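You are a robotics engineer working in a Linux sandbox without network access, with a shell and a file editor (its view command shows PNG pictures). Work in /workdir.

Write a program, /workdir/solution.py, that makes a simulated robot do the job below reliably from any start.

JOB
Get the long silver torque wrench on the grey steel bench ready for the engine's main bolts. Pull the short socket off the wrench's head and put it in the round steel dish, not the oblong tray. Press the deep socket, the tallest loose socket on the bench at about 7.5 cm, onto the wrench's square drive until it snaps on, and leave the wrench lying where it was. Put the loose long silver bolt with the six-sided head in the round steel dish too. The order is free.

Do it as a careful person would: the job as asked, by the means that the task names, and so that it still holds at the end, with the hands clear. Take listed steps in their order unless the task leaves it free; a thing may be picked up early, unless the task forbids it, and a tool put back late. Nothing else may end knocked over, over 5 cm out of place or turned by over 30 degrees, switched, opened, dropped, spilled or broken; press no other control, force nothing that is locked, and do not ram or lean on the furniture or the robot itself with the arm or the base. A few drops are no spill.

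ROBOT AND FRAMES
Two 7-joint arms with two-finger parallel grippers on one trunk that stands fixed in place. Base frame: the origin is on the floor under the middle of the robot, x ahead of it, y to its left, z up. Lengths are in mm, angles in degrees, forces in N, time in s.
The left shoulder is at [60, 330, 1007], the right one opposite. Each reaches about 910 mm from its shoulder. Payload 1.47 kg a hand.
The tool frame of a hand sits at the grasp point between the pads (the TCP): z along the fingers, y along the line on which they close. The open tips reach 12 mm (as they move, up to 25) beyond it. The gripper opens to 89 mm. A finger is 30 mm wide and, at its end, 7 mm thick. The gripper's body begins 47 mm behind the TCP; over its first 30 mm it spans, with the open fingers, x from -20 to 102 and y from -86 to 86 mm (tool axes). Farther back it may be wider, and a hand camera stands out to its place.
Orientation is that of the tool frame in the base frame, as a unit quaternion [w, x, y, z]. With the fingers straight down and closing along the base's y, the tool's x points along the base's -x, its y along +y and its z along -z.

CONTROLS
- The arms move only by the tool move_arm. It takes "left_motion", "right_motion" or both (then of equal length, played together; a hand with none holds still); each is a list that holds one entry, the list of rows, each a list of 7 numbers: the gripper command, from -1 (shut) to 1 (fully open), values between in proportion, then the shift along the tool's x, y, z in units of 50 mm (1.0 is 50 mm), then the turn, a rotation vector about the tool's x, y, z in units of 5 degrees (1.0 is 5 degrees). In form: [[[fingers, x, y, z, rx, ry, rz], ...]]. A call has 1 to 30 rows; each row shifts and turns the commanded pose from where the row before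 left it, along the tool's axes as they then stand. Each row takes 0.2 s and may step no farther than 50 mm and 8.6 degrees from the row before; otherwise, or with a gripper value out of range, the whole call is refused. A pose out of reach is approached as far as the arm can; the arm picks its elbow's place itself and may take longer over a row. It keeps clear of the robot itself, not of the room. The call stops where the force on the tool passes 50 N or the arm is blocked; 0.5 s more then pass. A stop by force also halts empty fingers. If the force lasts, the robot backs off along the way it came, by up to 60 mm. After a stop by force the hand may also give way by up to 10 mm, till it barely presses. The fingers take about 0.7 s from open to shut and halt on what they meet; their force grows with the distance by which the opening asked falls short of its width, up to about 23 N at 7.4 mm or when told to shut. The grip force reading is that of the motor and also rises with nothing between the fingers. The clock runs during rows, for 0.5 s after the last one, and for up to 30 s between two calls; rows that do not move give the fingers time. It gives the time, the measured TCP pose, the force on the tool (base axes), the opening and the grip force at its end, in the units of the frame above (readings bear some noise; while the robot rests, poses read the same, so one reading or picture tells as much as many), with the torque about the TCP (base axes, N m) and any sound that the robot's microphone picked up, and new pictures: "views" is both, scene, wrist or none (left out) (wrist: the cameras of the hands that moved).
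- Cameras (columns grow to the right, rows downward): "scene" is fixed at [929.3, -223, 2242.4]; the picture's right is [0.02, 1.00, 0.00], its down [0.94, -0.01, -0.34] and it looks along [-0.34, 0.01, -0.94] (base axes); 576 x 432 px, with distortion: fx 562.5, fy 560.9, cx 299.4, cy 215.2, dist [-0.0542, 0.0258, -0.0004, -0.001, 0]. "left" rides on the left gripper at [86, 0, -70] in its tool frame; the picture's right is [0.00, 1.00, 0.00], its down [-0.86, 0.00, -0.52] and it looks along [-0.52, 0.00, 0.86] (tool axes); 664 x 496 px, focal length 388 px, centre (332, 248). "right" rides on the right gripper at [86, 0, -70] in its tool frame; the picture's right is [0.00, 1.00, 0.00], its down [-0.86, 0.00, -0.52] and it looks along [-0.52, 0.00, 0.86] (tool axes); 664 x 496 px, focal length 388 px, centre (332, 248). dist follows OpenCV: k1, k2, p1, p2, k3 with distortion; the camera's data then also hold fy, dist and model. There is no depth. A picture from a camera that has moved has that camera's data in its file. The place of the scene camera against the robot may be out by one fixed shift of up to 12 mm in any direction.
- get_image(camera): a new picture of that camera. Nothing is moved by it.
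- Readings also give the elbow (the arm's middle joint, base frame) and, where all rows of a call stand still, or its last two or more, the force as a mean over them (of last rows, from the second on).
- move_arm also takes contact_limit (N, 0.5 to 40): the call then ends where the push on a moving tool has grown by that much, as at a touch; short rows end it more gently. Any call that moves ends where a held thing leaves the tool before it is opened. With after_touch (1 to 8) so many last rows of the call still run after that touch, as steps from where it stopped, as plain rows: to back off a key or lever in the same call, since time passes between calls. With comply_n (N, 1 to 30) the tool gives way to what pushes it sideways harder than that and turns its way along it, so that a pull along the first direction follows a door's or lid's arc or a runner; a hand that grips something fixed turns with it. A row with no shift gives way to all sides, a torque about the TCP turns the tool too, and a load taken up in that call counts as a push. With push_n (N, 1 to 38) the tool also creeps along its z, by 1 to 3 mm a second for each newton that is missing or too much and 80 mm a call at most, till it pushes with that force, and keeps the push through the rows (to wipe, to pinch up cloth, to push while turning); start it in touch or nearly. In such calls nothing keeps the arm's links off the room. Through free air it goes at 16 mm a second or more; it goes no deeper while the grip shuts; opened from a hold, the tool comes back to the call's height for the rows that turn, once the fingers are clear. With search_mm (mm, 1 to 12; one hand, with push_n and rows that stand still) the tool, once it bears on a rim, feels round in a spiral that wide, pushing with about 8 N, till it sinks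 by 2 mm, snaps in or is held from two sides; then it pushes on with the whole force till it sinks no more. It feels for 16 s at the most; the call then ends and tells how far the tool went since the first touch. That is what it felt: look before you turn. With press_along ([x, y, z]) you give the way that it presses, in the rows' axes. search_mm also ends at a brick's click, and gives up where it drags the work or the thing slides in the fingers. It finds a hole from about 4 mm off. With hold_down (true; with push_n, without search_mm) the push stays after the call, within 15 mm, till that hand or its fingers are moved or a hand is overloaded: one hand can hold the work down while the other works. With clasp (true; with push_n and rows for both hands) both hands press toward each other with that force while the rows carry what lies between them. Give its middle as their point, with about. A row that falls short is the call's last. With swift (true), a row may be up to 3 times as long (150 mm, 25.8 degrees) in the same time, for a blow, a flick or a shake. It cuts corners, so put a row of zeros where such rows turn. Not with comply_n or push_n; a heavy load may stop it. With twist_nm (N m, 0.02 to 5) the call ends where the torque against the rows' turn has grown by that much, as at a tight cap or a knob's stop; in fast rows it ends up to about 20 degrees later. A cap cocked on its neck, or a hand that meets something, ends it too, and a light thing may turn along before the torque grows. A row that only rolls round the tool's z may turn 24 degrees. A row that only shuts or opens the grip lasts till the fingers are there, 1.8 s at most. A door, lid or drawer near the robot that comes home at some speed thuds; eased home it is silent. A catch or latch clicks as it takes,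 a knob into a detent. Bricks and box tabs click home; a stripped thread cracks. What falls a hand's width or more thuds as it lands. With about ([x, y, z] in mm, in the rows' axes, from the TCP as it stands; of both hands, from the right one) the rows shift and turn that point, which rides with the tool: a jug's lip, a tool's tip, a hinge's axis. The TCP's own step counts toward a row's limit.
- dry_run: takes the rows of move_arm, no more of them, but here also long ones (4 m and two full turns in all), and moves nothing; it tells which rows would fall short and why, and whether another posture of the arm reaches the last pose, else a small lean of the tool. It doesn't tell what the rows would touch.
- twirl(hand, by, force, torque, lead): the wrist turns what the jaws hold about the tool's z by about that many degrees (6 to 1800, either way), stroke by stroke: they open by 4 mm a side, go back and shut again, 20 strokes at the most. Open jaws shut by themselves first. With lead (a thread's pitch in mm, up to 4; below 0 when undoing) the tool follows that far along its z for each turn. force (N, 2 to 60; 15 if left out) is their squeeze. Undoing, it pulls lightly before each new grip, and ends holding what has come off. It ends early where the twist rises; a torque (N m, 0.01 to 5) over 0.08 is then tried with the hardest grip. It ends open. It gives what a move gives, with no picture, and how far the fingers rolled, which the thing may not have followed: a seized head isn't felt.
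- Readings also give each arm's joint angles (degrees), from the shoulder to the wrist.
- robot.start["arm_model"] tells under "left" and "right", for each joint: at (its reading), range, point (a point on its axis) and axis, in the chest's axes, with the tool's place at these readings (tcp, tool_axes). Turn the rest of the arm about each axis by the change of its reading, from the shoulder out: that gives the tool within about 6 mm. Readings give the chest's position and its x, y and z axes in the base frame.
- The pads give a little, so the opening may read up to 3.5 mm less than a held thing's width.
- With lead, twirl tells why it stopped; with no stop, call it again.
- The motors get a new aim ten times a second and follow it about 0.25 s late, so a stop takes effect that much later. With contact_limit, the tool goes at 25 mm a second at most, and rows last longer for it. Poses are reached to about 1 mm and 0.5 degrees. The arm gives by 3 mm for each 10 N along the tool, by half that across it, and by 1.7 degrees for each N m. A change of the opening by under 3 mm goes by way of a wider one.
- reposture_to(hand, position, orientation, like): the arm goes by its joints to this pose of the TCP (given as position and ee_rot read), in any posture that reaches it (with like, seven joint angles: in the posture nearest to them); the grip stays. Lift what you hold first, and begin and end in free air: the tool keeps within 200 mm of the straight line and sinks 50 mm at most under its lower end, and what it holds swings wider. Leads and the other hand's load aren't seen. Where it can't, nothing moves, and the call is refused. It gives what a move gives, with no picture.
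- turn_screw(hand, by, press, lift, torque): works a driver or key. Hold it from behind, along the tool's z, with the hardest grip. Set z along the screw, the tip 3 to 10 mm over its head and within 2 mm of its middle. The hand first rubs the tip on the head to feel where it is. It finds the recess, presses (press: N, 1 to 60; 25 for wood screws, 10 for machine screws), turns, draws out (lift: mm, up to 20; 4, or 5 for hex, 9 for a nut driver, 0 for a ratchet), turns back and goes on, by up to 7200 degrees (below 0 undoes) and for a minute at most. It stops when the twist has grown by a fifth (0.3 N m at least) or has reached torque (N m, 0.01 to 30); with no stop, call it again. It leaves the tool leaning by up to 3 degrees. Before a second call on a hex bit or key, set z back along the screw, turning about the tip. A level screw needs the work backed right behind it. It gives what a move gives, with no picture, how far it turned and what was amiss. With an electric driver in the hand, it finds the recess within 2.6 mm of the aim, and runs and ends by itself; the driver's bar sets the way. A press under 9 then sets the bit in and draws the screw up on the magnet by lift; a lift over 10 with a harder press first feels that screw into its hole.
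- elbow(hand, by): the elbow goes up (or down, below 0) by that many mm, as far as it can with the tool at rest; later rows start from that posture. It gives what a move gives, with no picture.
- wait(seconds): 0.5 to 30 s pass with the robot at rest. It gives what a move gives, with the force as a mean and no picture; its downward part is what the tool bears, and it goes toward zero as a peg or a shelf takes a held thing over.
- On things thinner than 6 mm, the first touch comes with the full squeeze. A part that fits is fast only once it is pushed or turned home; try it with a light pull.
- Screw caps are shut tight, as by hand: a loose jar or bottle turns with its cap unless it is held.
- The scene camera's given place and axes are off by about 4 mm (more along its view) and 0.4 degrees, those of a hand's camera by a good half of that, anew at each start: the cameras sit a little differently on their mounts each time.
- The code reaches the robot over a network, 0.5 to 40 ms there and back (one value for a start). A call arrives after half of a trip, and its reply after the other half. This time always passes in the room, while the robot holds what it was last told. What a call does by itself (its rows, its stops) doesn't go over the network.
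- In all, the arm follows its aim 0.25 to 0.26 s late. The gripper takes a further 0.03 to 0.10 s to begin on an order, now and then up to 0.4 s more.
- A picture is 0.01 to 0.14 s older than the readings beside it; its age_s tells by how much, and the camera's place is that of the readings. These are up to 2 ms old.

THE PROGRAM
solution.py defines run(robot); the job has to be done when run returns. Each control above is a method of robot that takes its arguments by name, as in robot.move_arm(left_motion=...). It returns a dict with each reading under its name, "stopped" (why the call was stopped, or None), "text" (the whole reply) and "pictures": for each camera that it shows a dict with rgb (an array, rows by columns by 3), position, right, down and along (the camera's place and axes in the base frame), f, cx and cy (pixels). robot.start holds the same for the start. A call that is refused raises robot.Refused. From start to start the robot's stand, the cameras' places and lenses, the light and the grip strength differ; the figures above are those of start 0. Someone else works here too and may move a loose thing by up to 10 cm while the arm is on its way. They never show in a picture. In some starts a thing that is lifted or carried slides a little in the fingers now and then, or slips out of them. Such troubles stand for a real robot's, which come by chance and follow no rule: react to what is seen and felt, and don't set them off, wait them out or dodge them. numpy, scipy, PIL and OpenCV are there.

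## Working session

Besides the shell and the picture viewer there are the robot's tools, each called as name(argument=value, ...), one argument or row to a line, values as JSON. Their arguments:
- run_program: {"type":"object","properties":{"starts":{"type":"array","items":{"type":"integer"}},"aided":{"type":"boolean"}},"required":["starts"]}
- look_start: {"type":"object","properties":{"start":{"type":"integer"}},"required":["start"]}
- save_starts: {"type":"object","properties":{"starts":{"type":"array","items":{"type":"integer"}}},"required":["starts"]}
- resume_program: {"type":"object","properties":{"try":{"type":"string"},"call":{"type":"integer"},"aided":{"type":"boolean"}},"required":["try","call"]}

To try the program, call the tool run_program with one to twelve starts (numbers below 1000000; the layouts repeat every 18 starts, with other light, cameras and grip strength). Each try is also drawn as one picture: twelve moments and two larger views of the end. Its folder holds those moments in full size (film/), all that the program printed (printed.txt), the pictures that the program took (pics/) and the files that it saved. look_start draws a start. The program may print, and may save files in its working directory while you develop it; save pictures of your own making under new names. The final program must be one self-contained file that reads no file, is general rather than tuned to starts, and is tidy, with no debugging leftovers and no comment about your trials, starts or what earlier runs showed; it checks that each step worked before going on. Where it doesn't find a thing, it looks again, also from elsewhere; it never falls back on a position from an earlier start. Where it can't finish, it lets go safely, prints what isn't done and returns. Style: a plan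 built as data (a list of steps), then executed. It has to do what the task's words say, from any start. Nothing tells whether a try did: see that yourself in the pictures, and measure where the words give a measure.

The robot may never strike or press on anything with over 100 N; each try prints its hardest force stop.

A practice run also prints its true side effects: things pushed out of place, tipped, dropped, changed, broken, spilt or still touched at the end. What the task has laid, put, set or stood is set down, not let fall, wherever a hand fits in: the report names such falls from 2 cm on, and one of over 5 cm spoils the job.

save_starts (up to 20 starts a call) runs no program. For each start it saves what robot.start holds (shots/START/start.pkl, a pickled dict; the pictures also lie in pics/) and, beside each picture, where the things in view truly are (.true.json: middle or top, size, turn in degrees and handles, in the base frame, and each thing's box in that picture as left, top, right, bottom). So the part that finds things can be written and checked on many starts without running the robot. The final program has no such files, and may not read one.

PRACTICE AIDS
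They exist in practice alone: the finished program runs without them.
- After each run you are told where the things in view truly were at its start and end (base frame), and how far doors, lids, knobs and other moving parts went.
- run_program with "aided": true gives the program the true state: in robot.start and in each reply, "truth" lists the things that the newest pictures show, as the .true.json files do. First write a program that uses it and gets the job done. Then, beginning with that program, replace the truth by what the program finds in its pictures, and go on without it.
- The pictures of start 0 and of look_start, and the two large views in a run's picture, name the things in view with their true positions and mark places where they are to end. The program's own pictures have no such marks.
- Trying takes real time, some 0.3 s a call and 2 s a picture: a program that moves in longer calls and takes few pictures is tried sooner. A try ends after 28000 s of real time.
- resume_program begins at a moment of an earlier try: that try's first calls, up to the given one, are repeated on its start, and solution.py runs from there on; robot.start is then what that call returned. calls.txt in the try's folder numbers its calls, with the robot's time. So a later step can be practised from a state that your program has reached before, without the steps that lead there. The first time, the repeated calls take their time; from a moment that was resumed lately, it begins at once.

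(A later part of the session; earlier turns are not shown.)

run_program(
  starts=[2,3,5,6,8,9,12,15],
  aided=true,
)

```text
start 2: the program ran to its end; ended at 46 s after 44 calls; force stops 0; side effects: none; picture: runs/010_start2/film.png
truly, at the start (base frame, mm): torque wrench middle [660.0, -303.0, 818.0], turned -90.0 degrees; spare main bolt middle [569.0, 312.0, 808.0], turned 0.0 degrees; steel parts dish middle [559.0, -365.0, 821.0], turned -90.0 degrees; deep socket middle [570.0, -230.0, 837.0], turned -90.0 degrees; socket middle [660.0, -150.0, 845.0], turned -90.0 degrees; torque setting grip middle [660.0, -541.0, 815.0], turned to 200.0 degrees (shut 0.0, open 300.0)
truly, at the end (base frame, mm): torque wrench middle [660.0, -303.0, 818.0], turned -90.0 degrees; spare main bolt middle [569.0, 312.0, 808.0], turned 0.0 degrees; steel parts dish middle [559.0, -365.0, 821.0], turned -90.0 degrees; deep socket middle [570.0, -230.0, 837.0], turned -90.0 degrees; torque setting grip middle [660.0, -541.0, 815.0], turned to 200.0 degrees (shut 0.0, open 300.0); socket middle [660.0, -150.0, 845.0], turned -90.0 degrees; fastener drawer middle [691.0, -345.0, 682.0], slid to 0.0 (shut 0.0, open 360.0); gasket drawer middle [691.0, 225.0, 682.0], slid to 0.0 (shut 0.0, open 360.0); sponge middle [820.0, 460.0, 816.0]; paste brush middle [820.0, 162.0, 805.0], turned -85.0 degrees; cam sprocket middle [900.0, 320.0, 811.0], turned -90.0 degrees; socket middle [945.0, -370.0, 820.0], turned -90.0 degrees; socket middle [945.0, -320.0, 820.0], turned -90.0 degrees; new valve lifter middle [935.0, -200.0, 824.0], turned -90.0 degrees
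truly, parts that move: torque setting grip turns from 0 (shut) to 300 (open) degrees: 200 at the start, 200 to 200 on the way, 200 at the end; fastener drawer slides from 0 (shut) to 360 (open) mm: 0 at the start, 0 to 0 on the way, 0 at the end; gasket drawer slides from 0 (shut) to 360 (open) mm: 0 at the start, 0 to 0 on the way, 0 at the end; ratchet reverse lever turns from -25 (shut) to 25 (open) degrees: -25 at the start, -25 to -25 on the way, -25 at the end
[0.9, 0.0, 0.1] T [0.01, 0.01, -0.01] w 48.8 [0.5, 35.2, 22.8, 79.7, -14.0, 67.7, 24.6] t 25.0 []
right go [ 660. -150.  980.] at [ 658.4 -149.5  981.4] rot err 0.23 F [0.0, 0.5, -0.7] T [0.02, 0.01, 0.0] w 48.8 [1.4, 33.2, 23.0, 71.2, -12.6, 77.9, 23.4] t 25.9 []
right go [ 482.7 -270.   965.6] at [ 482.7 -268.6  963.2] rot err 0.36 F [-0.3, -0.6, -0.1] T [0.0, -0.01, 0.03] w 88.4 [-5.8, -26.2, 16.3, 154.8, 5.0, 19.8, 6.3] t 28.6 []
right go [ 502.7 -190.   965.6] at [ 501.4 -189.9  964.7] rot err 0.25 F [0.8, -0.3, 0.4] T [0.04, 0.0, 0.02] w 88.4 [-11.1, -19.9, 31.3, 147.1, -1.7, 20.7, 22.5] t 29.8 []
right go [ 570. -230.  920.] at [ 569.3 -228.   920. ] rot err 0.62 F [0.2, -0.2, 1.0] T [0.02, 0.0, 0.06] w 48.9 [-13.8, 13.1, 26.9, 110.3, -6.7, 57.9, 15.7] t 31.2 []
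right go [ 570. -230.  980.] at [ 568.5 -227.2  980.1] rot err 0.49 F [0.7, -0.3, -0.5] T [-0.01, -0.06, 0.01] w 48.9 [-13.7, 9.8, 27.0, 104.0, -4.5, 67.2, 14.3] t 32.2 []
right go [ 471.7 -405.   965.6] at [ 471.6 -404.1  965.8] rot err 0.12 F [0.8, -0.2, -0.4] T [0.0, 0.02, 0.01] w 88.6 [-16.3, -27.6, 5.8, 155.3, 21.3, 22.8, -28.1] t 34.8 []
right go [ 491.7 -325.   965.6] at [ 492.4 -325.5  965.5] rot err 0.12 F [-0.3, -0.6, 0.4] T [0.0, -0.01, -0.01] w 88.6 [-16.3, -25.6, 18.7, 153.5, 18.8, 20.5, -13.1] t 36.7 []
right go [ 559. -365.  945.] at [ 560.  -365.   945.4] rot err 0.20 F [-1.0, -0.5, 0.5] T [-0.01, 0.0, 0.0] w 48.6 [-24.9, 7.7, 21.8, 111.9, -3.1, 61.1, -1.8] t 38.2 []
right go [ 559. -365.  980.] at [ 559.9 -364.1  978.7] rot err 0.16 F [0.1, 0.4, -0.7] T [0.01, 0.02, -0.02] w 48.6 [-24.7, 5.9, 21.7, 108.4, -2.3, 66.2, -2.3] t 39.0 []
left go [481.7 272.  965.6] at [482.3 271.4 967. ] rot err 0.20 F [0.2, -0.3, 0.2] T [0.02, -0.01, 0.02] w 88.9 [1.0, -26.3, 8.2, 154.8, -3.2, 20.3, 11.9] t 40.5 []
left go [501.7 352.  965.6] at [501.8 353.  966.1] rot err 0.38 F [0.3, 0.6, -0.4] T [-0.03, 0.0, 0.01] w 88.9 [2.4, -22.5, -6.1, 152.3, 0.0, 18.8, -4.1] t 41.6 []
left go [569. 312. 875.] at [569.7 310.4 874.6] rot err 0.41 F [0.0, 0.2, -0.3] T [0.01, 0.02, 0.0] w 48.6 [18.7, 14.3, -17.6, 115.8, 6.0, 50.6, -92.2] t 44.6 []
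left go [569. 312. 980.] at [568.1 312.7 978.8] rot err 0.26 F [-0.3, 0.7, -0.2] T [-0.01, -0.02, -0.02] w 48.6 [18.5, 7.2, -17.5, 106.8, 2.6, 66.3, -90.0] t 45.7 []
{'torque wrench': [660.0, -303.0, 818.0], 'spare main bolt': [569.0, 312.0, 808.0], 'steel parts dish': [559.0, -365.0, 821.0], 'deep socket': [570.0, -230.0, 837.0], 'socket': [660.0, -150.0, 845.0]}

start 3: the program ran to its end; ended at 45 s after 44 calls; force stops 0; side effects: none; picture: runs/010_start3/film.png
truly, at the start (base frame, mm): torque wrench middle [660.0, -353.0, 818.0], turned -90.0 degrees; spare main bolt middle [569.0, 262.0, 808.0], turned 0.0 degrees; steel parts dish middle [559.0, -415.0, 821.0], turned -90.0 degrees; deep socket middle [570.0, -280.0, 837.0], turned -90.0 degrees; socket middle [660.0, -200.0, 845.0], turned -90.0 degrees; torque setting grip middle [660.0, -591.0, 815.0], turned to 200.0 degrees (shut 0.0, open 300.0)
truly, at the end (base frame, mm): torque wrench middle [660.0, -353.0, 818.0], turned -90.0 degrees; spare main bolt middle [569.0, 262.0, 808.0], turned 0.0 degrees; steel parts dish middle [559.0, -415.0, 821.0], turned -90.0 degrees; deep socket middle [570.0, -280.0, 837.0], turned -90.0 degrees; torque setting grip middle [660.0, -591.0, 815.0], turned to 200.0 degrees (shut 0.0, open 300.0); socket middle [660.0, -200.0, 845.0], turned -90.0 degrees; sponge middle [820.0, 410.0, 816.0]; paste brush middle [820.0, 112.0, 805.0], turned -85.0 degrees; cam sprocket middle [900.0, 270.0, 811.0], turned -90.0 degrees
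truly, parts that move: torque setting grip turns from 0 (shut) to 300 (open) degrees: 200 at the start, 200 to 200 on the way, 200 at the end; fastener drawer slides from 0 (shut) to 360 (open) mm: 0 at the start, 0 to 0 on the way, 0 at the end; gasket drawer slides from 0 (shut) to 360 (open) mm: 0 at the start, 0 to 0 on the way, 0 at the end; ratchet reverse lever turns from -25 (shut) to 25 (open) degrees: -25 at the start, -25 to -25 on the way, -25 at the end
3, 1.0, -0.6] T [0.03, 0.0, -0.01] w 48.9 [-0.8, 32.1, 17.1, 84.2, -9.8, 65.4, 18.4] t 24.5 []
right go [ 660. -200.  980.] at [ 658.7 -199.7  978.4] rot err 0.47 F [0.7, 0.8, -1.0] T [-0.01, -0.01, -0.03] w 48.9 [-0.2, 29.4, 17.4, 76.5, -8.7, 75.4, 17.6] t 25.5 []
right go [ 482.7 -320.   965.6] at [ 483.1 -320.1  964.3] rot err 0.26 F [-0.9, 1.0, -0.7] T [-0.02, 0.0, 0.02] w 88.8 [-5.8, -26.7, 8.2, 155.7, 6.7, 19.8, -2.9] t 27.2 []
right go [ 502.7 -240.   965.6] at [ 503.1 -241.2  964.5] rot err 0.54 F [-0.5, 0.2, 0.4] T [0.0, 0.01, 0.06] w 88.8 [-9.2, -21.3, 22.6, 149.8, 1.6, 19.9, 13.2] t 28.4 []
right go [ 570. -280.  920.] at [ 569.9 -280.8  917.2] rot err 0.38 F [0.0, -0.3, 0.2] T [0.02, 0.0, -0.02] w 48.9 [-12.4, 11.5, 19.0, 111.9, -4.5, 57.4, 9.0] t 29.9 []
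right go [ 570. -280.  980.] at [ 570.2 -279.9  977.3] rot err 0.36 F [0.2, -1.3, -0.3] T [0.01, -0.01, 0.01] w 48.9 [-12.3, 8.2, 19.1, 105.7, -3.0, 66.6, 8.1] t 30.9 []
right go [ 471.7 -455.   965.6] at [ 469.4 -453.   964.3] rot err 0.24 F [-0.8, 0.8, -0.5] T [-0.04, 0.0, -0.03] w 88.8 [-14.3, -24.7, -4.3, 152.9, 19.7, 23.4, -34.8] t 32.7 []
right go [ 491.7 -375.   965.6] at [ 489.7 -372.9  964. ] rot err 0.43 F [0.2, -0.2, 0.4] T [-0.03, 0.02, 0.0] w 88.8 [-13.9, -24.4, 8.7, 153.3, 16.9, 20.9, -19.0] t 33.9 []
right go [ 559. -415.  945.] at [ 559.  -414.2  943.6] rot err 0.47 F [-1.0, -0.1, -0.3] T [0.01, -0.03, 0.03] w 48.9 [-20.4, 8.5, 11.5, 110.8, -2.2, 61.2, -7.7] t 35.4 []
right go [ 559. -415.  980.] at [ 558.3 -413.1  978.3] rot err 0.47 F [0.4, -0.4, -1.3] T [-0.01, -0.03, -0.03] w 48.9 [-20.2, 6.5, 11.4, 107.3, -1.7, 66.4, -8.0] t 36.2 []
left go [481.7 222.  965.6] at [480.5 222.4 965.1] rot err 0.25 F [1.3, 0.5, -0.2] T [0.01, -0.01, 0.01] w 88.9 [-0.4, -24.6, 17.2, 152.6, -5.3, 21.3, 21.7] t 38.7 []
left go [501.7 302.  965.6] at [501.5 301.3 964.5] rot err 0.26 F [0.2, -0.9, -0.3] T [0.02, -0.01, 0.02] w 88.9 [0.3, -22.2, 3.9, 152.2, -2.5, 19.0, 6.5] t 39.9 []
left go [569. 262. 875.] at [569.3 262.2 874.4] rot err 0.44 F [-0.5, 0.3, 0.8] T [0.0, -0.04, 0.0] w 48.5 [15.7, 14.7, -8.7, 114.5, 2.8, 51.4, -84.2] t 43.0 []
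left go [569. 262. 980.] at [570.8 262.6 980.1] rot err 0.30 F [0.1, -0.2, -0.4] T [0.01, 0.0, -0.03] w 48.5 [15.4, 8.5, -8.4, 104.4, 1.3, 67.5, -83.2] t 45.0 []
{'torque wrench': [660.0, -353.0, 818.0], 'spare main bolt': [569.0, 262.0, 808.0], 'steel parts dish': [559.0, -415.0, 821.0], 'deep socket': [570.0, -280.0, 837.0], 'socket': [660.0, -200.0, 845.0]}

start 5: the program ran to its end; ended at 46 s after 44 calls; force stops 0; side effects: none; picture: runs/010_start5/film.png
truly, at the start (base frame, mm): torque wrench middle [660.0, -303.0, 818.0], turned -90.0 degrees; spare main bolt middle [569.0, 312.0, 808.0], turned 0.0 degrees; steel parts dish middle [559.0, -365.0, 821.0], turned -90.0 degrees; deep socket middle [570.0, -230.0, 837.0], turned -90.0 degrees
truly, at the end (base frame, mm): torque wrench middle [660.0, -303.0, 818.0], turned -90.0 degrees; spare main bolt middle [569.0, 312.0, 808.0], turned 0.0 degrees; steel parts dish middle [559.0, -365.0, 821.0], turned -90.0 degrees; deep socket middle [570.0, -230.0, 837.0], turned -90.0 degrees; torque setting grip middle [660.0, -541.0, 815.0], turned to 200.0 degrees (shut 0.0, open 300.0); socket middle [660.0, -150.0, 845.0], turned -90.0 degrees; sponge middle [820.0, 460.0, 816.0]; paste brush middle [820.0, 162.0, 805.0], turned -85.0 degrees; cam sprocket middle [900.0, 320.0, 811.0], turned -90.0 degrees; socket middle [945.0, -370.0, 820.0], turned -90.0 degrees; socket middle [945.0, -320.0, 820.0], turned -90.0 degrees; new valve lifter middle [935.0, -200.0, 824.0], turned -90.0 degrees
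truly, parts that move: torque setting grip turns from 0 (shut) to 300 (open) degrees: 200 at the start, 200 to 200 on the way, 200 at the end; fastener drawer slides from 0 (shut) to 360 (open) mm: 0 at the start, 0 to 0 on the way, 0 at the end; gasket drawer slides from 0 (shut) to 360 (open) mm: 0 at the start, 0 to 0 on the way, 0 at the end; ratchet reverse lever turns from -25 (shut) to 25 (open) degrees: -25 at the start, -25 to -25 on the way, -25 at the end
, 0.3, 0.2] T [0.02, 0.02, 0.01] w 49.0 [1.1, 35.5, 22.0, 79.4, -13.6, 67.7, 24.4] t 23.5 []
right go [ 660. -150.  980.] at [ 661.3 -146.8  977.6] rot err 0.26 F [-0.1, -0.8, 0.2] T [0.02, -0.01, -0.01] w 49.0 [2.3, 34.2, 22.1, 70.2, -12.5, 78.0, 23.3] t 25.2 []
right go [ 482.7 -270.   965.6] at [ 482.9 -269.9  965.4] rot err 0.45 F [-1.0, 0.4, -0.2] T [-0.03, 0.0, -0.02] w 88.8 [-5.0, -26.5, 15.2, 155.0, 4.3, 19.6, 6.5] t 26.9 []
right go [ 502.7 -190.   965.6] at [ 503.3 -191.1  967.2] rot err 0.36 F [0.1, 0.0, -1.2] T [0.02, -0.02, 0.01] w 88.8 [-10.1, -19.7, 29.9, 146.9, -2.3, 20.8, 22.5] t 28.8 []
right go [ 570. -230.  920.] at [ 570.8 -229.6  918.4] rot err 0.41 F [0.0, 1.0, 0.1] T [0.0, 0.03, -0.01] w 48.8 [-12.7, 13.6, 25.6, 109.7, -6.8, 58.3, 15.7] t 30.9 []
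right go [ 570. -230.  980.] at [ 571.8 -230.1  979. ] rot err 0.32 F [0.2, -0.1, 0.4] T [-0.02, 0.02, 0.02] w 48.8 [-12.7, 10.6, 25.7, 103.1, -4.9, 67.5, 14.3] t 32.6 []
right go [ 471.7 -405.   965.6] at [ 472.8 -404.5  965.1] rot err 0.26 F [-0.9, 1.1, 1.1] T [0.02, 0.03, -0.01] w 88.7 [-16.0, -27.2, 5.5, 155.3, 21.5, 22.2, -28.4] t 35.1 []
right go [ 491.7 -325.   965.6] at [ 490.6 -323.6  964.3] rot err 0.26 F [-0.6, 0.3, -0.4] T [0.03, -0.01, 0.05] w 88.7 [-16.0, -25.9, 18.8, 154.1, 19.0, 20.0, -12.9] t 37.0 []
right go [ 559. -365.  945.] at [ 558.4 -365.7  944. ] rot err 0.26 F [-0.3, -0.4, -0.2] T [-0.01, 0.02, -0.01] w 48.9 [-25.2, 7.5, 22.0, 112.4, -3.2, 60.8, -1.9] t 38.4 []
right go [ 559. -365.  980.] at [ 558.9 -367.5  978.1] rot err 0.11 F [-0.5, 0.9, -0.8] T [0.04, -0.01, 0.01] w 48.9 [-25.2, 5.8, 21.8, 108.6, -2.4, 66.0, -2.7] t 39.2 []
left go [481.7 272.  965.6] at [483.9 267.4 964.1] rot err 0.17 F [-0.2, 0.7, 0.6] T [0.02, 0.01, -0.03] w 88.4 [0.3, -25.4, 9.5, 154.6, -3.0, 19.7, 12.6] t 40.8 []
left go [501.7 352.  965.6] at [504.1 349.5 965.2] rot err 0.26 F [-0.1, -0.2, 0.5] T [0.0, 0.0, 0.03] w 88.4 [1.8, -21.9, -4.9, 152.0, 0.4, 18.7, -3.7] t 42.0 []
left go [569. 312. 875.] at [569.7 311.3 874.9] rot err 0.30 F [0.4, 0.9, 0.4] T [0.02, 0.04, 0.01] w 49.0 [17.8, 14.1, -16.6, 116.0, 5.3, 50.4, -91.9] t 44.9 []
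left go [569. 312. 980.] at [570.4 310.2 978.2] rot err 0.41 F [1.1, 0.0, -0.7] T [0.01, 0.01, 0.0] w 49.0 [17.7, 7.4, -16.5, 106.5, 2.5, 66.0, -89.6] t 46.0 []
{'torque wrench': [660.0, -303.0, 818.0], 'spare main bolt': [569.0, 312.0, 808.0], 'steel parts dish': [559.0, -365.0, 821.0], 'deep socket': [570.0, -230.0, 837.0], 'socket': [660.0, -150.0, 845.0]}

start 6: the program ran to its end; ended at 43 s after 44 calls; force stops 0; side effects: none; picture: runs/010_start6/film.png
truly, at the start (base frame, mm): torque wrench middle [660.0, -353.0, 818.0], turned -90.0 degrees; spare main bolt middle [569.0, 262.0, 808.0], turned 0.0 degrees; steel parts dish middle [559.0, -415.0, 821.0], turned -90.0 degrees; deep socket middle [570.0, -280.0, 837.0], turned -90.0 degrees; socket middle [660.0, -200.0, 845.0], turned -90.0 degrees; torque setting grip middle [660.0, -591.0, 815.0], turned to 200.0 degrees (shut 0.0, open 300.0)
truly, at the end (base frame, mm): torque wrench middle [660.0, -353.0, 818.0], turned -90.0 degrees; spare main bolt middle [569.0, 262.0, 808.0], turned 0.0 degrees; steel parts dish middle [559.0, -415.0, 821.0], turned -90.0 degrees; deep socket middle [570.0, -280.0, 837.0], turned -90.0 degrees; torque setting grip middle [660.0, -591.0, 815.0], turned to 200.0 degrees (shut 0.0, open 300.0); socket middle [660.0, -200.0, 845.0], turned -90.0 degrees; fastener drawer middle [691.0, -395.0, 682.0], slid to 0.0 (shut 0.0, open 360.0); gasket drawer middle [691.0, 175.0, 682.0], slid to 0.0 (shut 0.0, open 360.0); sponge middle [820.0, 410.0, 816.0]; paste brush middle [820.0, 112.0, 805.0], turned -85.0 degrees; cam sprocket middle [900.0, 270.0, 811.0], turned -90.0 degrees; socket middle [945.0, -420.0, 820.0], turned -90.0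 degrees; socket middle [945.0, -370.0, 820.0], turned -90.0 degrees; new valve lifter middle [935.0, -250.0, 824.0], turned -90.0 degrees
truly, parts that move: torque setting grip turns from 0 (shut) to 300 (open) degrees: 200 at the start, 200 to 200 on the way, 200 at the end; fastener drawer slides from 0 (shut) to 360 (open) mm: 0 at the start, 0 to 0 on the way, 0 at the end; gasket drawer slides from 0 (shut) to 360 (open) mm: 0 at the start, 0 to 0 on the way, 0 at the end; ratchet reverse lever turns from -25 (shut) to 25 (open) degrees: -25 at the start, -25 to -25 on the way, -25 at the end
 [0.1, 0.4, 0.7] T [0.0, -0.02, 0.02] w 48.9 [-1.2, 32.1, 17.7, 83.8, -10.3, 65.7, 18.3] t 23.5 []
right go [ 660. -200.  980.] at [ 660.1 -201.7  980.2] rot err 0.16 F [0.2, 0.0, -0.6] T [0.01, 0.04, 0.02] w 48.9 [-0.7, 29.6, 17.9, 76.0, -9.2, 75.6, 17.3] t 24.5 []
right go [ 482.7 -320.   965.6] at [ 483.7 -321.2  967.4] rot err 0.37 F [-0.7, 0.4, -0.8] T [0.0, -0.02, -0.03] w 88.8 [-6.1, -27.1, 8.4, 155.6, 6.9, 19.8, -3.3] t 26.6 []
right go [ 502.7 -240.   965.6] at [ 503.4 -240.8  965.5] rot err 0.42 F [0.4, 0.6, 1.0] T [0.02, 0.0, 0.02] w 88.8 [-9.7, -21.6, 23.3, 150.1, 1.8, 19.3, 13.1] t 27.8 []
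right go [ 570. -280.  920.] at [ 571.3 -282.3  920.1] rot err 0.41 F [0.6, 0.2, 0.4] T [0.01, -0.02, 0.03] w 48.9 [-13.2, 11.3, 19.8, 111.7, -4.6, 57.4, 8.9] t 29.4 []
right go [ 570. -280.  980.] at [ 571.4 -278.5  980.8] rot err 0.41 F [-0.8, 0.0, -0.3] T [-0.01, 0.02, -0.02] w 48.9 [-12.9, 8.1, 19.9, 105.5, -3.1, 66.6, 8.3] t 30.4 []
right go [ 471.7 -455.   965.6] at [ 471.7 -455.3  965.9] rot err 0.49 F [-0.7, 0.0, -0.3] T [-0.04, -0.04, -0.01] w 89.0 [-15.0, -24.4, -3.6, 152.7, 20.6, 22.8, -35.3] t 32.1 []
right go [ 491.7 -375.   965.6] at [ 493.6 -375.4  963.8] rot err 0.69 F [0.6, 0.0, -0.2] T [-0.01, 0.0, 0.01] w 89.0 [-14.9, -23.7, 9.7, 153.1, 17.5, 19.7, -19.3] t 33.3 []
right go [ 559. -415.  945.] at [ 560.1 -415.8  942.9] rot err 0.23 F [-0.3, -1.0, 0.1] T [0.0, -0.02, -0.01] w 48.9 [-21.3, 8.5, 12.2, 110.8, -2.0, 60.8, -8.0] t 34.9 []
right go [ 559. -415.  980.] at [ 560.9 -414.8  978.8] rot err 0.41 F [-0.5, 0.3, 0.8] T [0.03, -0.02, 0.04] w 48.9 [-21.1, 6.8, 12.1, 106.9, -1.5, 66.2, -8.2] t 35.7 []
left go [481.7 222.  965.6] at [481.5 220.9 965.3] rot err 0.42 F [-0.1, 0.5, -0.6] T [0.0, 0.02, 0.03] w 88.7 [-1.2, -24.6, 18.1, 152.7, -5.2, 20.8, 21.7] t 37.4 []
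left go [501.7 302.  965.6] at [502.3 301.6 964.2] rot err 0.29 F [0.6, 0.2, 0.2] T [0.03, 0.02, 0.01] w 88.7 [-0.1, -22.1, 4.2, 152.4, -2.2, 18.3, 6.0] t 38.6 []
left go [569. 262. 875.] at [569.8 262.1 873.6] rot err 0.27 F [0.3, 0.1, 0.9] T [0.0, -0.02, -0.03] w 48.5 [15.6, 14.5, -8.5, 115.0, 2.8, 50.4, -84.3] t 41.6 []
left go [569. 262. 980.] at [570.1 260.7 980. ] rot err 0.33 F [-0.9, -0.6, -0.2] T [0.03, -0.01, 0.03] w 48.5 [15.4, 8.0, -8.2, 105.3, 1.2, 66.5, -83.0] t 42.8 []
{'torque wrench': [660.0, -353.0, 818.0], 'spare main bolt': [569.0, 262.0, 808.0], 'steel parts dish': [559.0, -415.0, 821.0], 'deep socket': [570.0, -280.0, 837.0], 'socket': [660.0, -200.0, 845.0]}

start 8: the program ran to its end; ended at 45 s after 44 calls; force stops 0; side effects: none; picture: runs/010_start8/film.png
truly, at the start (base frame, mm): torque wrench middle [660.0, -303.0, 818.0], turned -90.0 degrees; spare main bolt middle [569.0, 312.0, 808.0], turned 0.0 degrees; steel parts dish middle [559.0, -365.0, 821.0], turned -90.0 degrees; deep socket middle [570.0, -230.0, 837.0], turned -90.0 degrees; socket middle [660.0, -150.0, 845.0], turned -90.0 degrees
truly, at the end (base frame, mm): torque wrench middle [660.0, -303.0, 818.0], turned -90.0 degrees; spare main bolt middle [569.0, 312.0, 808.0], turned 0.0 degrees; steel parts dish middle [559.0, -365.0, 821.0], turned -90.0 degrees; deep socket middle [570.0, -230.0, 837.0], turned -90.0 degrees; torque setting grip middle [660.0, -541.0, 815.0], turned to 200.0 degrees (shut 0.0, open 300.0); socket middle [660.0, -150.0, 845.0], turned -90.0 degrees; gasket drawer middle [691.0, 225.0, 682.0], slid to 0.0 (shut 0.0, open 360.0); sponge middle [820.0, 460.0, 816.0]; paste brush middle [820.0, 162.0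, 805.0], turned -85.0 degrees; cam sprocket middle [900.0, 320.0, 811.0], turned -90.0 degrees; socket middle [945.0, -370.0, 820.0], turned -90.0 degrees; socket middle [945.0, -320.0, 820.0], turned -90.0 degrees; new valve lifter middle [935.0, -200.0, 824.0], turned -90.0 degrees
truly, parts that move: torque setting grip turns from 0 (shut) to 300 (open) degrees: 200 at the start, 200 to 200 on the way, 200 at the end; fastener drawer slides from 0 (shut) to 360 (open) mm: 0 at the start, 0 to 0 on the way, 0 at the end; gasket drawer slides from 0 (shut) to 360 (open) mm: 0 at the start, 0 to 0 on the way, 0 at the end; ratchet reverse lever turns from -25 (shut) to 25 (open) degrees: -25 at the start, -25 to -25 on the way, -25 at the end
0.1, -0.3] T [-0.01, 0.0, 0.0] w 48.8 [0.8, 35.6, 22.3, 79.5, -14.1, 67.8, 24.9] t 24.6 []
right go [ 660. -150.  980.] at [ 661.2 -150.6  978.6] rot err 0.53 F [0.5, -0.4, -0.1] T [0.02, 0.0, -0.03] w 48.8 [1.9, 33.8, 22.3, 70.7, -12.9, 77.9, 23.7] t 26.3 []
right go [ 482.7 -270.   965.6] at [ 482.5 -270.4  966.5] rot err 0.17 F [-0.1, 0.8, 0.6] T [-0.01, -0.01, -0.01] w 88.9 [-5.3, -26.7, 15.5, 154.7, 4.2, 20.3, 7.0] t 28.0 []
right go [ 502.7 -190.   965.6] at [ 502.5 -190.7  965.5] rot err 0.48 F [0.4, 0.1, 0.3] T [0.01, -0.01, -0.01] w 88.9 [-10.7, -19.6, 30.7, 146.8, -2.7, 21.1, 23.6] t 29.1 []
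right go [ 570. -230.  920.] at [ 570.3 -232.6  918.2] rot err 0.26 F [0.0, 0.0, 0.3] T [0.0, -0.01, 0.01] w 48.6 [-13.2, 13.3, 25.9, 110.1, -7.1, 58.1, 16.0] t 31.2 []
right go [ 570. -230.  980.] at [ 568.4 -232.7  979.3] rot err 0.26 F [0.6, 0.3, 0.1] T [-0.01, -0.02, -0.02] w 48.6 [-13.3, 9.6, 26.1, 104.3, -4.8, 67.2, 14.4] t 32.9 []
right go [ 471.7 -405.   965.6] at [ 471.  -405.6  962.5] rot err 0.25 F [0.2, 0.1, -0.2] T [-0.01, 0.01, 0.01] w 88.5 [-16.1, -27.3, 5.5, 155.7, 21.0, 22.0, -28.0] t 34.8 []
right go [ 491.7 -325.   965.6] at [ 494.3 -326.   964.4] rot err 0.36 F [-0.2, -1.0, -0.7] T [0.01, 0.0, -0.01] w 88.5 [-16.7, -25.1, 19.2, 153.2, 17.8, 20.2, -12.0] t 35.9 []
right go [ 559. -365.  945.] at [ 559.6 -365.2  943.2] rot err 0.38 F [0.2, 0.3, 0.3] T [-0.03, 0.0, 0.03] w 48.9 [-24.9, 7.6, 21.9, 112.4, -3.6, 60.4, -1.3] t 37.2 []
right go [ 559. -365.  980.] at [ 560.2 -364.6  978.5] rot err 0.43 F [0.6, 0.0, -0.3] T [0.03, 0.03, 0.01] w 48.9 [-24.7, 5.9, 21.8, 108.5, -2.7, 65.9, -1.8] t 38.1 []
left go [481.7 272.  965.6] at [482.9 271.7 965.5] rot err 0.37 F [-0.2, -0.4, 0.0] T [-0.01, 0.02, 0.01] w 88.9 [0.8, -25.8, 8.3, 154.4, -3.2, 20.7, 11.9] t 39.7 []
left go [501.7 352.  965.6] at [503.3 349.7 966.7] rot err 0.43 F [-1.3, -0.2, 0.1] T [0.02, -0.02, 0.0] w 88.9 [2.0, -22.1, -5.1, 151.7, -0.2, 19.6, -3.3] t 40.8 []
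left go [569. 312. 875.] at [569.1 310.6 875.1] rot err 0.53 F [0.4, -0.1, -0.4] T [0.01, 0.04, -0.01] w 48.6 [17.9, 14.3, -16.7, 115.4, 5.4, 51.3, -92.0] t 43.8 []
left go [569. 312. 980.] at [568.1 310.6 978.6] rot err 0.30 F [-0.1, 0.1, -0.2] T [0.02, -0.02, 0.02] w 48.6 [17.8, 7.4, -16.6, 106.4, 2.4, 66.8, -89.7] t 44.9 []
{'torque wrench': [660.0, -303.0, 818.0], 'spare main bolt': [569.0, 312.0, 808.0], 'steel parts dish': [559.0, -365.0, 821.0], 'deep socket': [570.0, -230.0, 837.0], 'socket': [660.0, -150.0, 845.0]}

start 9: the program ran to its end; ended at 45 s after 44 calls; force stops 0; side effects: none; picture: runs/010_start9/film.png
truly, at the start (base frame, mm): torque wrench middle [660.0, -253.0, 818.0], turned -90.0 degrees; spare main bolt middle [569.0, 362.0, 808.0], turned 0.0 degrees; steel parts dish middle [559.0, -315.0, 821.0], turned -90.0 degrees; deep socket middle [570.0, -180.0, 837.0], turned -90.0 degrees; socket middle [660.0, -100.0, 845.0], turned -90.0 degrees
truly, at the end (base frame, mm): torque wrench middle [660.0, -253.0, 818.0], turned -90.0 degrees; spare main bolt middle [569.0, 362.0, 808.0], turned 0.0 degrees; steel parts dish middle [559.0, -315.0, 821.0], turned -90.0 degrees; deep socket middle [570.0, -180.0, 837.0], turned -90.0 degrees; torque setting grip middle [660.0, -491.0, 815.0], turned to 200.0 degrees (shut 0.0, open 300.0); socket middle [660.0, -100.0, 845.0], turned -90.0 degrees; fastener drawer middle [691.0, -295.0, 682.0], slid to 0.0 (shut 0.0, open 360.0); gasket drawer middle [691.0, 275.0, 682.0], slid to 0.0 (shut 0.0, open 360.0); sponge middle [820.0, 510.0, 816.0]; paste brush middle [820.0, 212.0, 805.0], turned -85.0 degrees; cam sprocket middle [900.0, 370.0, 811.0],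 turned -90.0 degrees; socket middle [945.0, -320.0, 820.0], turned -90.0 degrees; socket middle [945.0, -270.0, 820.0], turned -90.0 degrees; new valve lifter middle [935.0, -150.0, 824.0], turned -90.0 degrees
truly, parts that move: torque setting grip turns from 0 (shut) to 300 (open) degrees: 200 at the start, 200 to 200 on the way, 200 at the end; fastener drawer slides from 0 (shut) to 360 (open) mm: 0 at the start, 0 to 0 on the way, 0 at the end; gasket drawer slides from 0 (shut) to 360 (open) mm: 0 at the start, 0 to 0 on the way, 0 at the end; ratchet reverse lever turns from -25 (shut) to 25 (open) degrees: -25 at the start, -25 to -25 on the way, -25 at the end
] T [0.01, 0.01, 0.01] w 48.9 [3.5, 40.4, 26.8, 73.2, -18.1, 70.8, 30.8] t 24.6 []
right go [ 660. -100.  980.] at [659.7 -98.8 977.7] rot err 0.28 F [0.5, -0.5, -0.1] T [-0.01, 0.03, 0.02] w 48.9 [5.1, 38.8, 26.8, 63.8, -16.7, 81.0, 29.3] t 25.6 []
right go [ 482.7 -220.   965.6] at [ 482.  -221.   963.7] rot err 0.41 F [-0.6, 0.0, 0.3] T [0.01, -0.03, -0.01] w 88.7 [-7.4, -25.3, 25.0, 152.8, 2.5, 20.2, 15.9] t 27.3 []
right go [ 502.7 -140.   965.6] at [ 502.8 -140.   964.9] rot err 0.36 F [0.4, -0.3, 0.4] T [-0.01, -0.02, -0.02] w 88.7 [-15.8, -17.1, 41.7, 142.5, -7.4, 22.6, 33.4] t 28.4 []
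right go [ 570. -180.  920.] at [ 569.3 -177.8  919.3] rot err 0.47 F [-0.5, -0.1, 0.7] T [-0.02, 0.01, 0.02] w 48.7 [-16.6, 17.1, 36.8, 107.2, -12.2, 59.2, 25.3] t 30.5 []
right go [ 570. -180.  980.] at [ 568.6 -179.5  978.5] rot err 0.47 F [0.7, 0.8, -0.7] T [-0.02, 0.01, -0.03] w 48.7 [-17.0, 13.4, 37.2, 101.4, -9.0, 67.8, 23.0] t 32.2 []
right go [ 471.7 -355.   965.6] at [ 472.4 -354.7  965. ] rot err 0.26 F [0.5, -0.5, 1.2] T [-0.02, 0.0, -0.02] w 88.8 [-17.8, -29.7, 15.9, 156.6, 22.9, 22.4, -20.8] t 34.9 []
right go [ 491.7 -275.   965.6] at [ 493.  -273.8  964.5] rot err 0.38 F [0.7, -0.3, -0.8] T [0.0, -0.01, -0.02] w 88.8 [-19.7, -26.3, 30.3, 152.5, 19.2, 20.8, -4.8] t 36.0 []
right go [ 559. -315.  945.] at [ 559.5 -314.3  943.4] rot err 0.34 F [-0.1, 0.8, 0.9] T [-0.02, -0.02, 0.02] w 48.9 [-29.9, 8.1, 33.3, 112.7, -5.3, 60.4, 5.6] t 37.6 []
right go [ 559. -315.  980.] at [ 558.5 -314.6  978.8] rot err 0.34 F [-0.1, -0.5, -0.2] T [0.02, -0.02, 0.0] w 48.9 [-29.9, 5.8, 33.1, 109.1, -3.7, 65.8, 4.4] t 38.4 []
left go [481.7 322.  965.6] at [479.9 321.6 966. ] rot err 0.38 F [0.4, 0.1, -0.5] T [0.0, -0.02, -0.03] w 88.7 [1.5, -27.3, -0.4, 155.9, -2.7, 20.6, 3.6] t 39.9 []
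left go [501.7 402.  965.6] at [499.8 400.7 965. ] rot err 0.38 F [0.2, 0.3, 0.1] T [0.04, -0.01, -0.02] w 88.7 [3.7, -21.9, -14.4, 151.1, 1.1, 19.9, -12.0] t 41.0 []
left go [569. 362. 875.] at [568.3 361.  875.2] rot err 0.65 F [-0.1, -0.4, -0.4] T [-0.02, -0.05, 0.01] w 49.1 [19.8, 15.1, -24.7, 115.3, 8.0, 51.7, -98.9] t 44.1 []
left go [569. 362. 980.] at [568.  363.2 978.7] rot err 0.58 F [0.7, 1.1, -0.2] T [0.01, -0.03, 0.0] w 49.1 [19.7, 8.1, -24.9, 106.0, 3.7, 67.2, -96.0] t 45.2 []
{'torque wrench': [660.0, -253.0, 818.0], 'spare main bolt': [569.0, 362.0, 808.0], 'steel parts dish': [559.0, -315.0, 821.0], 'deep socket': [570.0, -180.0, 837.0], 'socket': [660.0, -100.0, 845.0]}

start 12: the program ran to its end; ended at 44 s after 44 calls; force stops 0; side effects: none; picture: runs/010_start12/film.png
truly, at the start (base frame, mm): torque wrench middle [660.0, -303.0, 818.0], turned -90.0 degrees; spare main bolt middle [569.0, 312.0, 808.0], turned 0.0 degrees; steel parts dish middle [559.0, -365.0, 821.0], turned -90.0 degrees; deep socket middle [570.0, -230.0, 837.0], turned -90.0 degrees; socket middle [660.0, -150.0, 845.0], turned -90.0 degrees
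truly, at the end (base frame, mm): torque wrench middle [660.0, -303.0, 818.0], turned -90.0 degrees; spare main bolt middle [569.0, 312.0, 808.0], turned 0.0 degrees; steel parts dish middle [559.0, -365.0, 821.0], turned -90.0 degrees; deep socket middle [570.0, -230.0, 837.0], turned -90.0 degrees; torque setting grip middle [660.0, -541.0, 815.0], turned to 200.0 degrees (shut 0.0, open 300.0); socket middle [660.0, -150.0, 845.0], turned -90.0 degrees; sponge middle [820.0, 460.0, 816.0]; paste brush middle [820.0, 162.0, 805.0], turned -85.0 degrees; cam sprocket middle [900.0, 320.0, 811.0], turned -90.0 degrees; socket middle [945.0, -370.0, 820.0], turned -90.0 degrees; socket middle [945.0, -320.0, 820.0], turned -90.0 degrees; new valve lifter middle [935.0, -200.0, 824.0], turned -90.0 degrees
truly, parts that move: torque setting grip turns from 0 (shut) to 300 (open) degrees: 200 at the start, 200 to 200 on the way, 200 at the end; fastener drawer slides from 0 (shut) to 360 (open) mm: 0 at the start, 0 to 0 on the way, 0 at the end; gasket drawer slides from 0 (shut) to 360 (open) mm: 0 at the start, 0 to 0 on the way, 0 at the end; ratchet reverse lever turns from -25 (shut) to 25 (open) degrees: -25 at the start, -25 to -25 on the way, -25 at the end
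4] T [-0.06, -0.02, -0.01] w 48.6 [0.8, 35.1, 22.2, 79.7, -13.5, 67.9, 24.2] t 24.4 []
right go [ 660. -150.  980.] at [ 658.  -148.9  978.6] rot err 0.34 F [0.2, 0.1, 0.1] T [-0.01, -0.02, -0.01] w 48.6 [1.9, 33.4, 22.3, 71.2, -12.4, 78.0, 23.4] t 26.1 []
right go [ 482.7 -270.   965.6] at [ 482.  -271.5  967.3] rot err 0.49 F [-0.7, 0.4, 0.3] T [-0.01, -0.04, -0.03] w 88.7 [-5.1, -27.0, 15.1, 154.9, 5.1, 20.2, 5.6] t 27.9 []
right go [ 502.7 -190.   965.6] at [ 501.8 -190.5  964.2] rot err 0.25 F [0.6, 0.3, 0.5] T [0.0, -0.01, -0.04] w 88.7 [-10.9, -19.7, 30.9, 147.2, -2.1, 20.6, 22.7] t 29.3 []
right go [ 570. -230.  920.] at [ 570.6 -230.4  920. ] rot err 0.36 F [0.8, 0.7, 0.2] T [-0.03, -0.01, -0.01] w 48.6 [-13.5, 13.5, 26.4, 109.7, -6.9, 58.5, 15.5] t 30.6 []
right go [ 570. -230.  980.] at [ 568.9 -230.5  979.6] rot err 0.36 F [-0.4, -0.9, 0.0] T [0.01, 0.03, 0.01] w 48.6 [-13.5, 9.9, 26.5, 104.0, -4.8, 67.4, 14.2] t 31.6 []
right go [ 471.7 -405.   965.6] at [ 470.6 -406.2  963.9] rot err 0.23 F [-0.4, 0.6, 0.5] T [0.05, -0.01, -0.01] w 89.0 [-16.5, -27.4, 5.7, 155.5, 21.4, 22.4, -28.4] t 33.5 []
right go [ 491.7 -325.   965.6] at [ 490.7 -323.6  965.4] rot err 0.27 F [-0.2, 0.0, -0.6] T [0.0, -0.01, -0.03] w 89.0 [-16.6, -26.0, 19.5, 153.7, 18.6, 20.7, -12.3] t 34.7 []
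right go [ 559. -365.  945.] at [ 560.2 -365.   945.6] rot err 0.16 F [0.5, -0.2, 0.2] T [-0.04, -0.01, -0.01] w 48.7 [-25.3, 7.7, 22.2, 111.9, -3.2, 61.0, -1.8] t 36.0 []
right go [ 559. -365.  980.] at [ 558.6 -364.3  980.2] rot err 0.20 F [-0.3, 0.4, 0.1] T [-0.01, 0.01, -0.02] w 48.7 [-25.2, 5.5, 22.1, 108.6, -2.2, 66.2, -2.4] t 36.8 []
left go [481.7 272.  965.6] at [481.7 272.7 965.3] rot err 0.25 F [-0.4, -0.5, -0.5] T [0.02, -0.03, 0.0] w 89.0 [1.1, -26.1, 8.0, 154.8, -4.1, 20.5, 12.8] t 38.4 []
left go [501.7 352.  965.6] at [503.  353.1 964.4] rot err 0.10 F [0.4, 0.1, -0.4] T [0.0, -0.02, 0.0] w 89.0 [2.5, -22.0, -6.1, 152.0, -0.9, 18.8, -3.1] t 39.6 []
left go [569. 312. 875.] at [569.5 313.1 873. ] rot err 0.44 F [0.2, 0.1, -0.8] T [0.01, 0.03, 0.0] w 48.7 [18.5, 14.5, -17.5, 115.8, 5.1, 50.6, -91.7] t 42.6 []
left go [569. 312. 980.] at [570.8 312.9 979.2] rot err 0.36 F [-0.4, 0.0, 0.1] T [0.03, -0.01, -0.01] w 48.7 [18.4, 7.8, -17.3, 105.9, 2.1, 66.7, -89.6] t 43.8 []
{'torque wrench': [660.0, -303.0, 818.0], 'spare main bolt': [569.0, 312.0, 808.0], 'steel parts dish': [559.0, -365.0, 821.0], 'deep socket': [570.0, -230.0, 837.0], 'socket': [660.0, -150.0, 845.0]}

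start 15: the program ran to its end; ended at 42 s after 44 calls; force stops 0; side effects: none; picture: runs/010_start15/film.png
truly, at the start (base frame, mm): torque wrench middle [660.0, -303.0, 818.0], turned -90.0 degrees; spare main bolt middle [569.0, 312.0, 808.0], turned 0.0 degrees; steel parts dish middle [559.0, -365.0, 821.0], turned -90.0 degrees; deep socket middle [570.0, -230.0, 837.0], turned -90.0 degrees; socket middle [660.0, -150.0, 845.0], turned -90.0 degrees
truly, at the end (base frame, mm): torque wrench middle [660.0, -303.0, 818.0], turned -90.0 degrees; spare main bolt middle [569.0, 312.0, 808.0], turned 0.0 degrees; steel parts dish middle [559.0, -365.0, 821.0], turned -90.0 degrees; deep socket middle [570.0, -230.0, 837.0], turned -90.0 degrees; torque setting grip middle [660.0, -541.0, 815.0], turned to 200.0 degrees (shut 0.0, open 300.0); socket middle [660.0, -150.0, 845.0], turned -90.0 degrees; fastener drawer middle [691.0, -345.0, 682.0], slid to 0.0 (shut 0.0, open 360.0); gasket drawer middle [691.0, 225.0, 682.0], slid to 0.0 (shut 0.0, open 360.0); sponge middle [820.0, 460.0, 816.0]; paste brush middle [820.0, 162.0, 805.0], turned -85.0 degrees; cam sprocket middle [900.0, 320.0, 811.0], turned -90.0 degrees; socket middle [945.0, -370.0, 820.0], turned -90.0 degrees; socket middle [945.0, -320.0, 820.0], turned -90.0 degrees; new valve lifter middle [935.0, -200.0, 824.0], turned -90.0 degrees
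truly, parts that move: torque setting grip turns from 0 (shut) to 300 (open) degrees: 200 at the start, 200 to 200 on the way, 200 at the end; fastener drawer slides from 0 (shut) to 360 (open) mm: 0 at the start, 0 to 0 on the way, 0 at the end; gasket drawer slides from 0 (shut) to 360 (open) mm: 0 at the start, 0 to 0 on the way, 0 at the end; ratchet reverse lever turns from -25 (shut) to 25 (open) degrees: -25 at the start, -25 to -25 on the way, -25 at the end
, 1.0] T [0.02, 0.03, 0.01] w 48.9 [1.0, 35.2, 21.8, 79.7, -13.2, 67.4, 24.1] t 24.3 []
right go [ 660. -150.  980.] at [ 659.1 -148.1  981. ] rot err 0.43 F [-0.2, -0.4, 0.0] T [0.0, 0.02, 0.04] w 48.9 [2.0, 33.0, 22.0, 71.4, -11.9, 77.5, 23.2] t 25.2 []
right go [ 482.7 -270.   965.6] at [ 483.1 -269.4  968.9] rot err 0.35 F [-0.2, -0.1, -0.3] T [0.02, -0.01, 0.0] w 88.8 [-4.9, -26.9, 15.0, 154.6, 4.4, 20.4, 6.6] t 26.9 []
right go [ 502.7 -190.   965.6] at [ 502.8 -187.9  967.3] rot err 0.12 F [-0.4, 0.6, 0.0] T [-0.01, -0.02, -0.04] w 88.8 [-10.4, -19.6, 30.6, 146.6, -2.6, 21.0, 23.5] t 28.1 []
right go [ 570. -230.  920.] at [ 570.6 -227.8  920. ] rot err 0.34 F [-0.7, 0.6, 0.5] T [-0.07, 0.0, 0.01] w 48.9 [-12.6, 13.3, 25.8, 109.9, -6.9, 58.1, 16.0] t 29.4 []
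right go [ 570. -230.  980.] at [ 570.2 -229.5  980.2] rot err 0.20 F [0.4, 0.5, 0.5] T [0.01, 0.03, 0.0] w 48.9 [-12.8, 9.9, 25.8, 103.9, -4.6, 67.1, 14.4] t 30.3 []
right go [ 471.7 -405.   965.6] at [ 471.5 -404.5  966.7] rot err 0.26 F [0.9, 0.2, 0.6] T [0.04, -0.02, -0.01] w 88.5 [-16.3, -27.6, 5.6, 155.1, 21.8, 22.9, -28.6] t 32.0 []
right go [ 491.7 -325.   965.6] at [ 492.8 -324.2  964.9] rot err 0.29 F [0.3, 0.2, -0.1] T [-0.01, 0.03, -0.02] w 88.5 [-16.6, -25.4, 19.3, 153.3, 18.9, 20.6, -12.7] t 33.2 []
right go [ 559. -365.  945.] at [ 559.7 -363.9  943.5] rot err 0.36 F [-0.4, -0.7, -0.1] T [-0.05, 0.04, 0.0] w 48.7 [-25.4, 7.6, 22.4, 112.4, -3.0, 60.5, -1.7] t 34.6 []
right go [ 559. -365.  980.] at [ 559.5 -364.5  979.5] rot err 0.32 F [0.4, -0.7, 0.1] T [0.0, 0.01, -0.01] w 48.7 [-25.3, 5.7, 22.2, 108.6, -2.1, 66.0, -2.4] t 35.3 []
left go [481.7 272.  965.6] at [482.7 270.  964.9] rot err 0.15 F [0.0, -0.4, -0.1] T [-0.01, 0.03, -0.01] w 88.8 [1.1, -25.8, 8.3, 154.7, -3.9, 20.2, 13.0] t 36.8 []
left go [501.7 352.  965.6] at [501.8 350.9 964.5] rot err 0.25 F [-0.7, -0.4, -0.1] T [0.01, -0.02, 0.0] w 88.8 [2.6, -22.3, -6.0, 152.3, -0.6, 18.9, -3.1] t 38.0 []
left go [569. 312. 875.] at [568.5 311.8 874. ] rot err 0.23 F [-0.3, 0.7, 0.2] T [-0.01, -0.01, -0.03] w 48.8 [19.0, 14.4, -17.9, 115.8, 5.7, 50.9, -92.2] t 41.1 []
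left go [569. 312. 980.] at [568.7 312.3 978.8] rot err 0.36 F [0.0, -0.7, 0.1] T [-0.02, -0.02, 0.04] w 48.8 [18.8, 7.6, -17.8, 106.1, 2.5, 66.9, -90.0] t 42.2 []
{'torque wrench': [660.0, -303.0, 818.0], 'spare main bolt': [569.0, 312.0, 808.0], 'steel parts dish': [559.0, -365.0, 821.0], 'deep socket': [570.0, -230.0, 837.0], 'socket': [660.0, -150.0, 845.0]}
```

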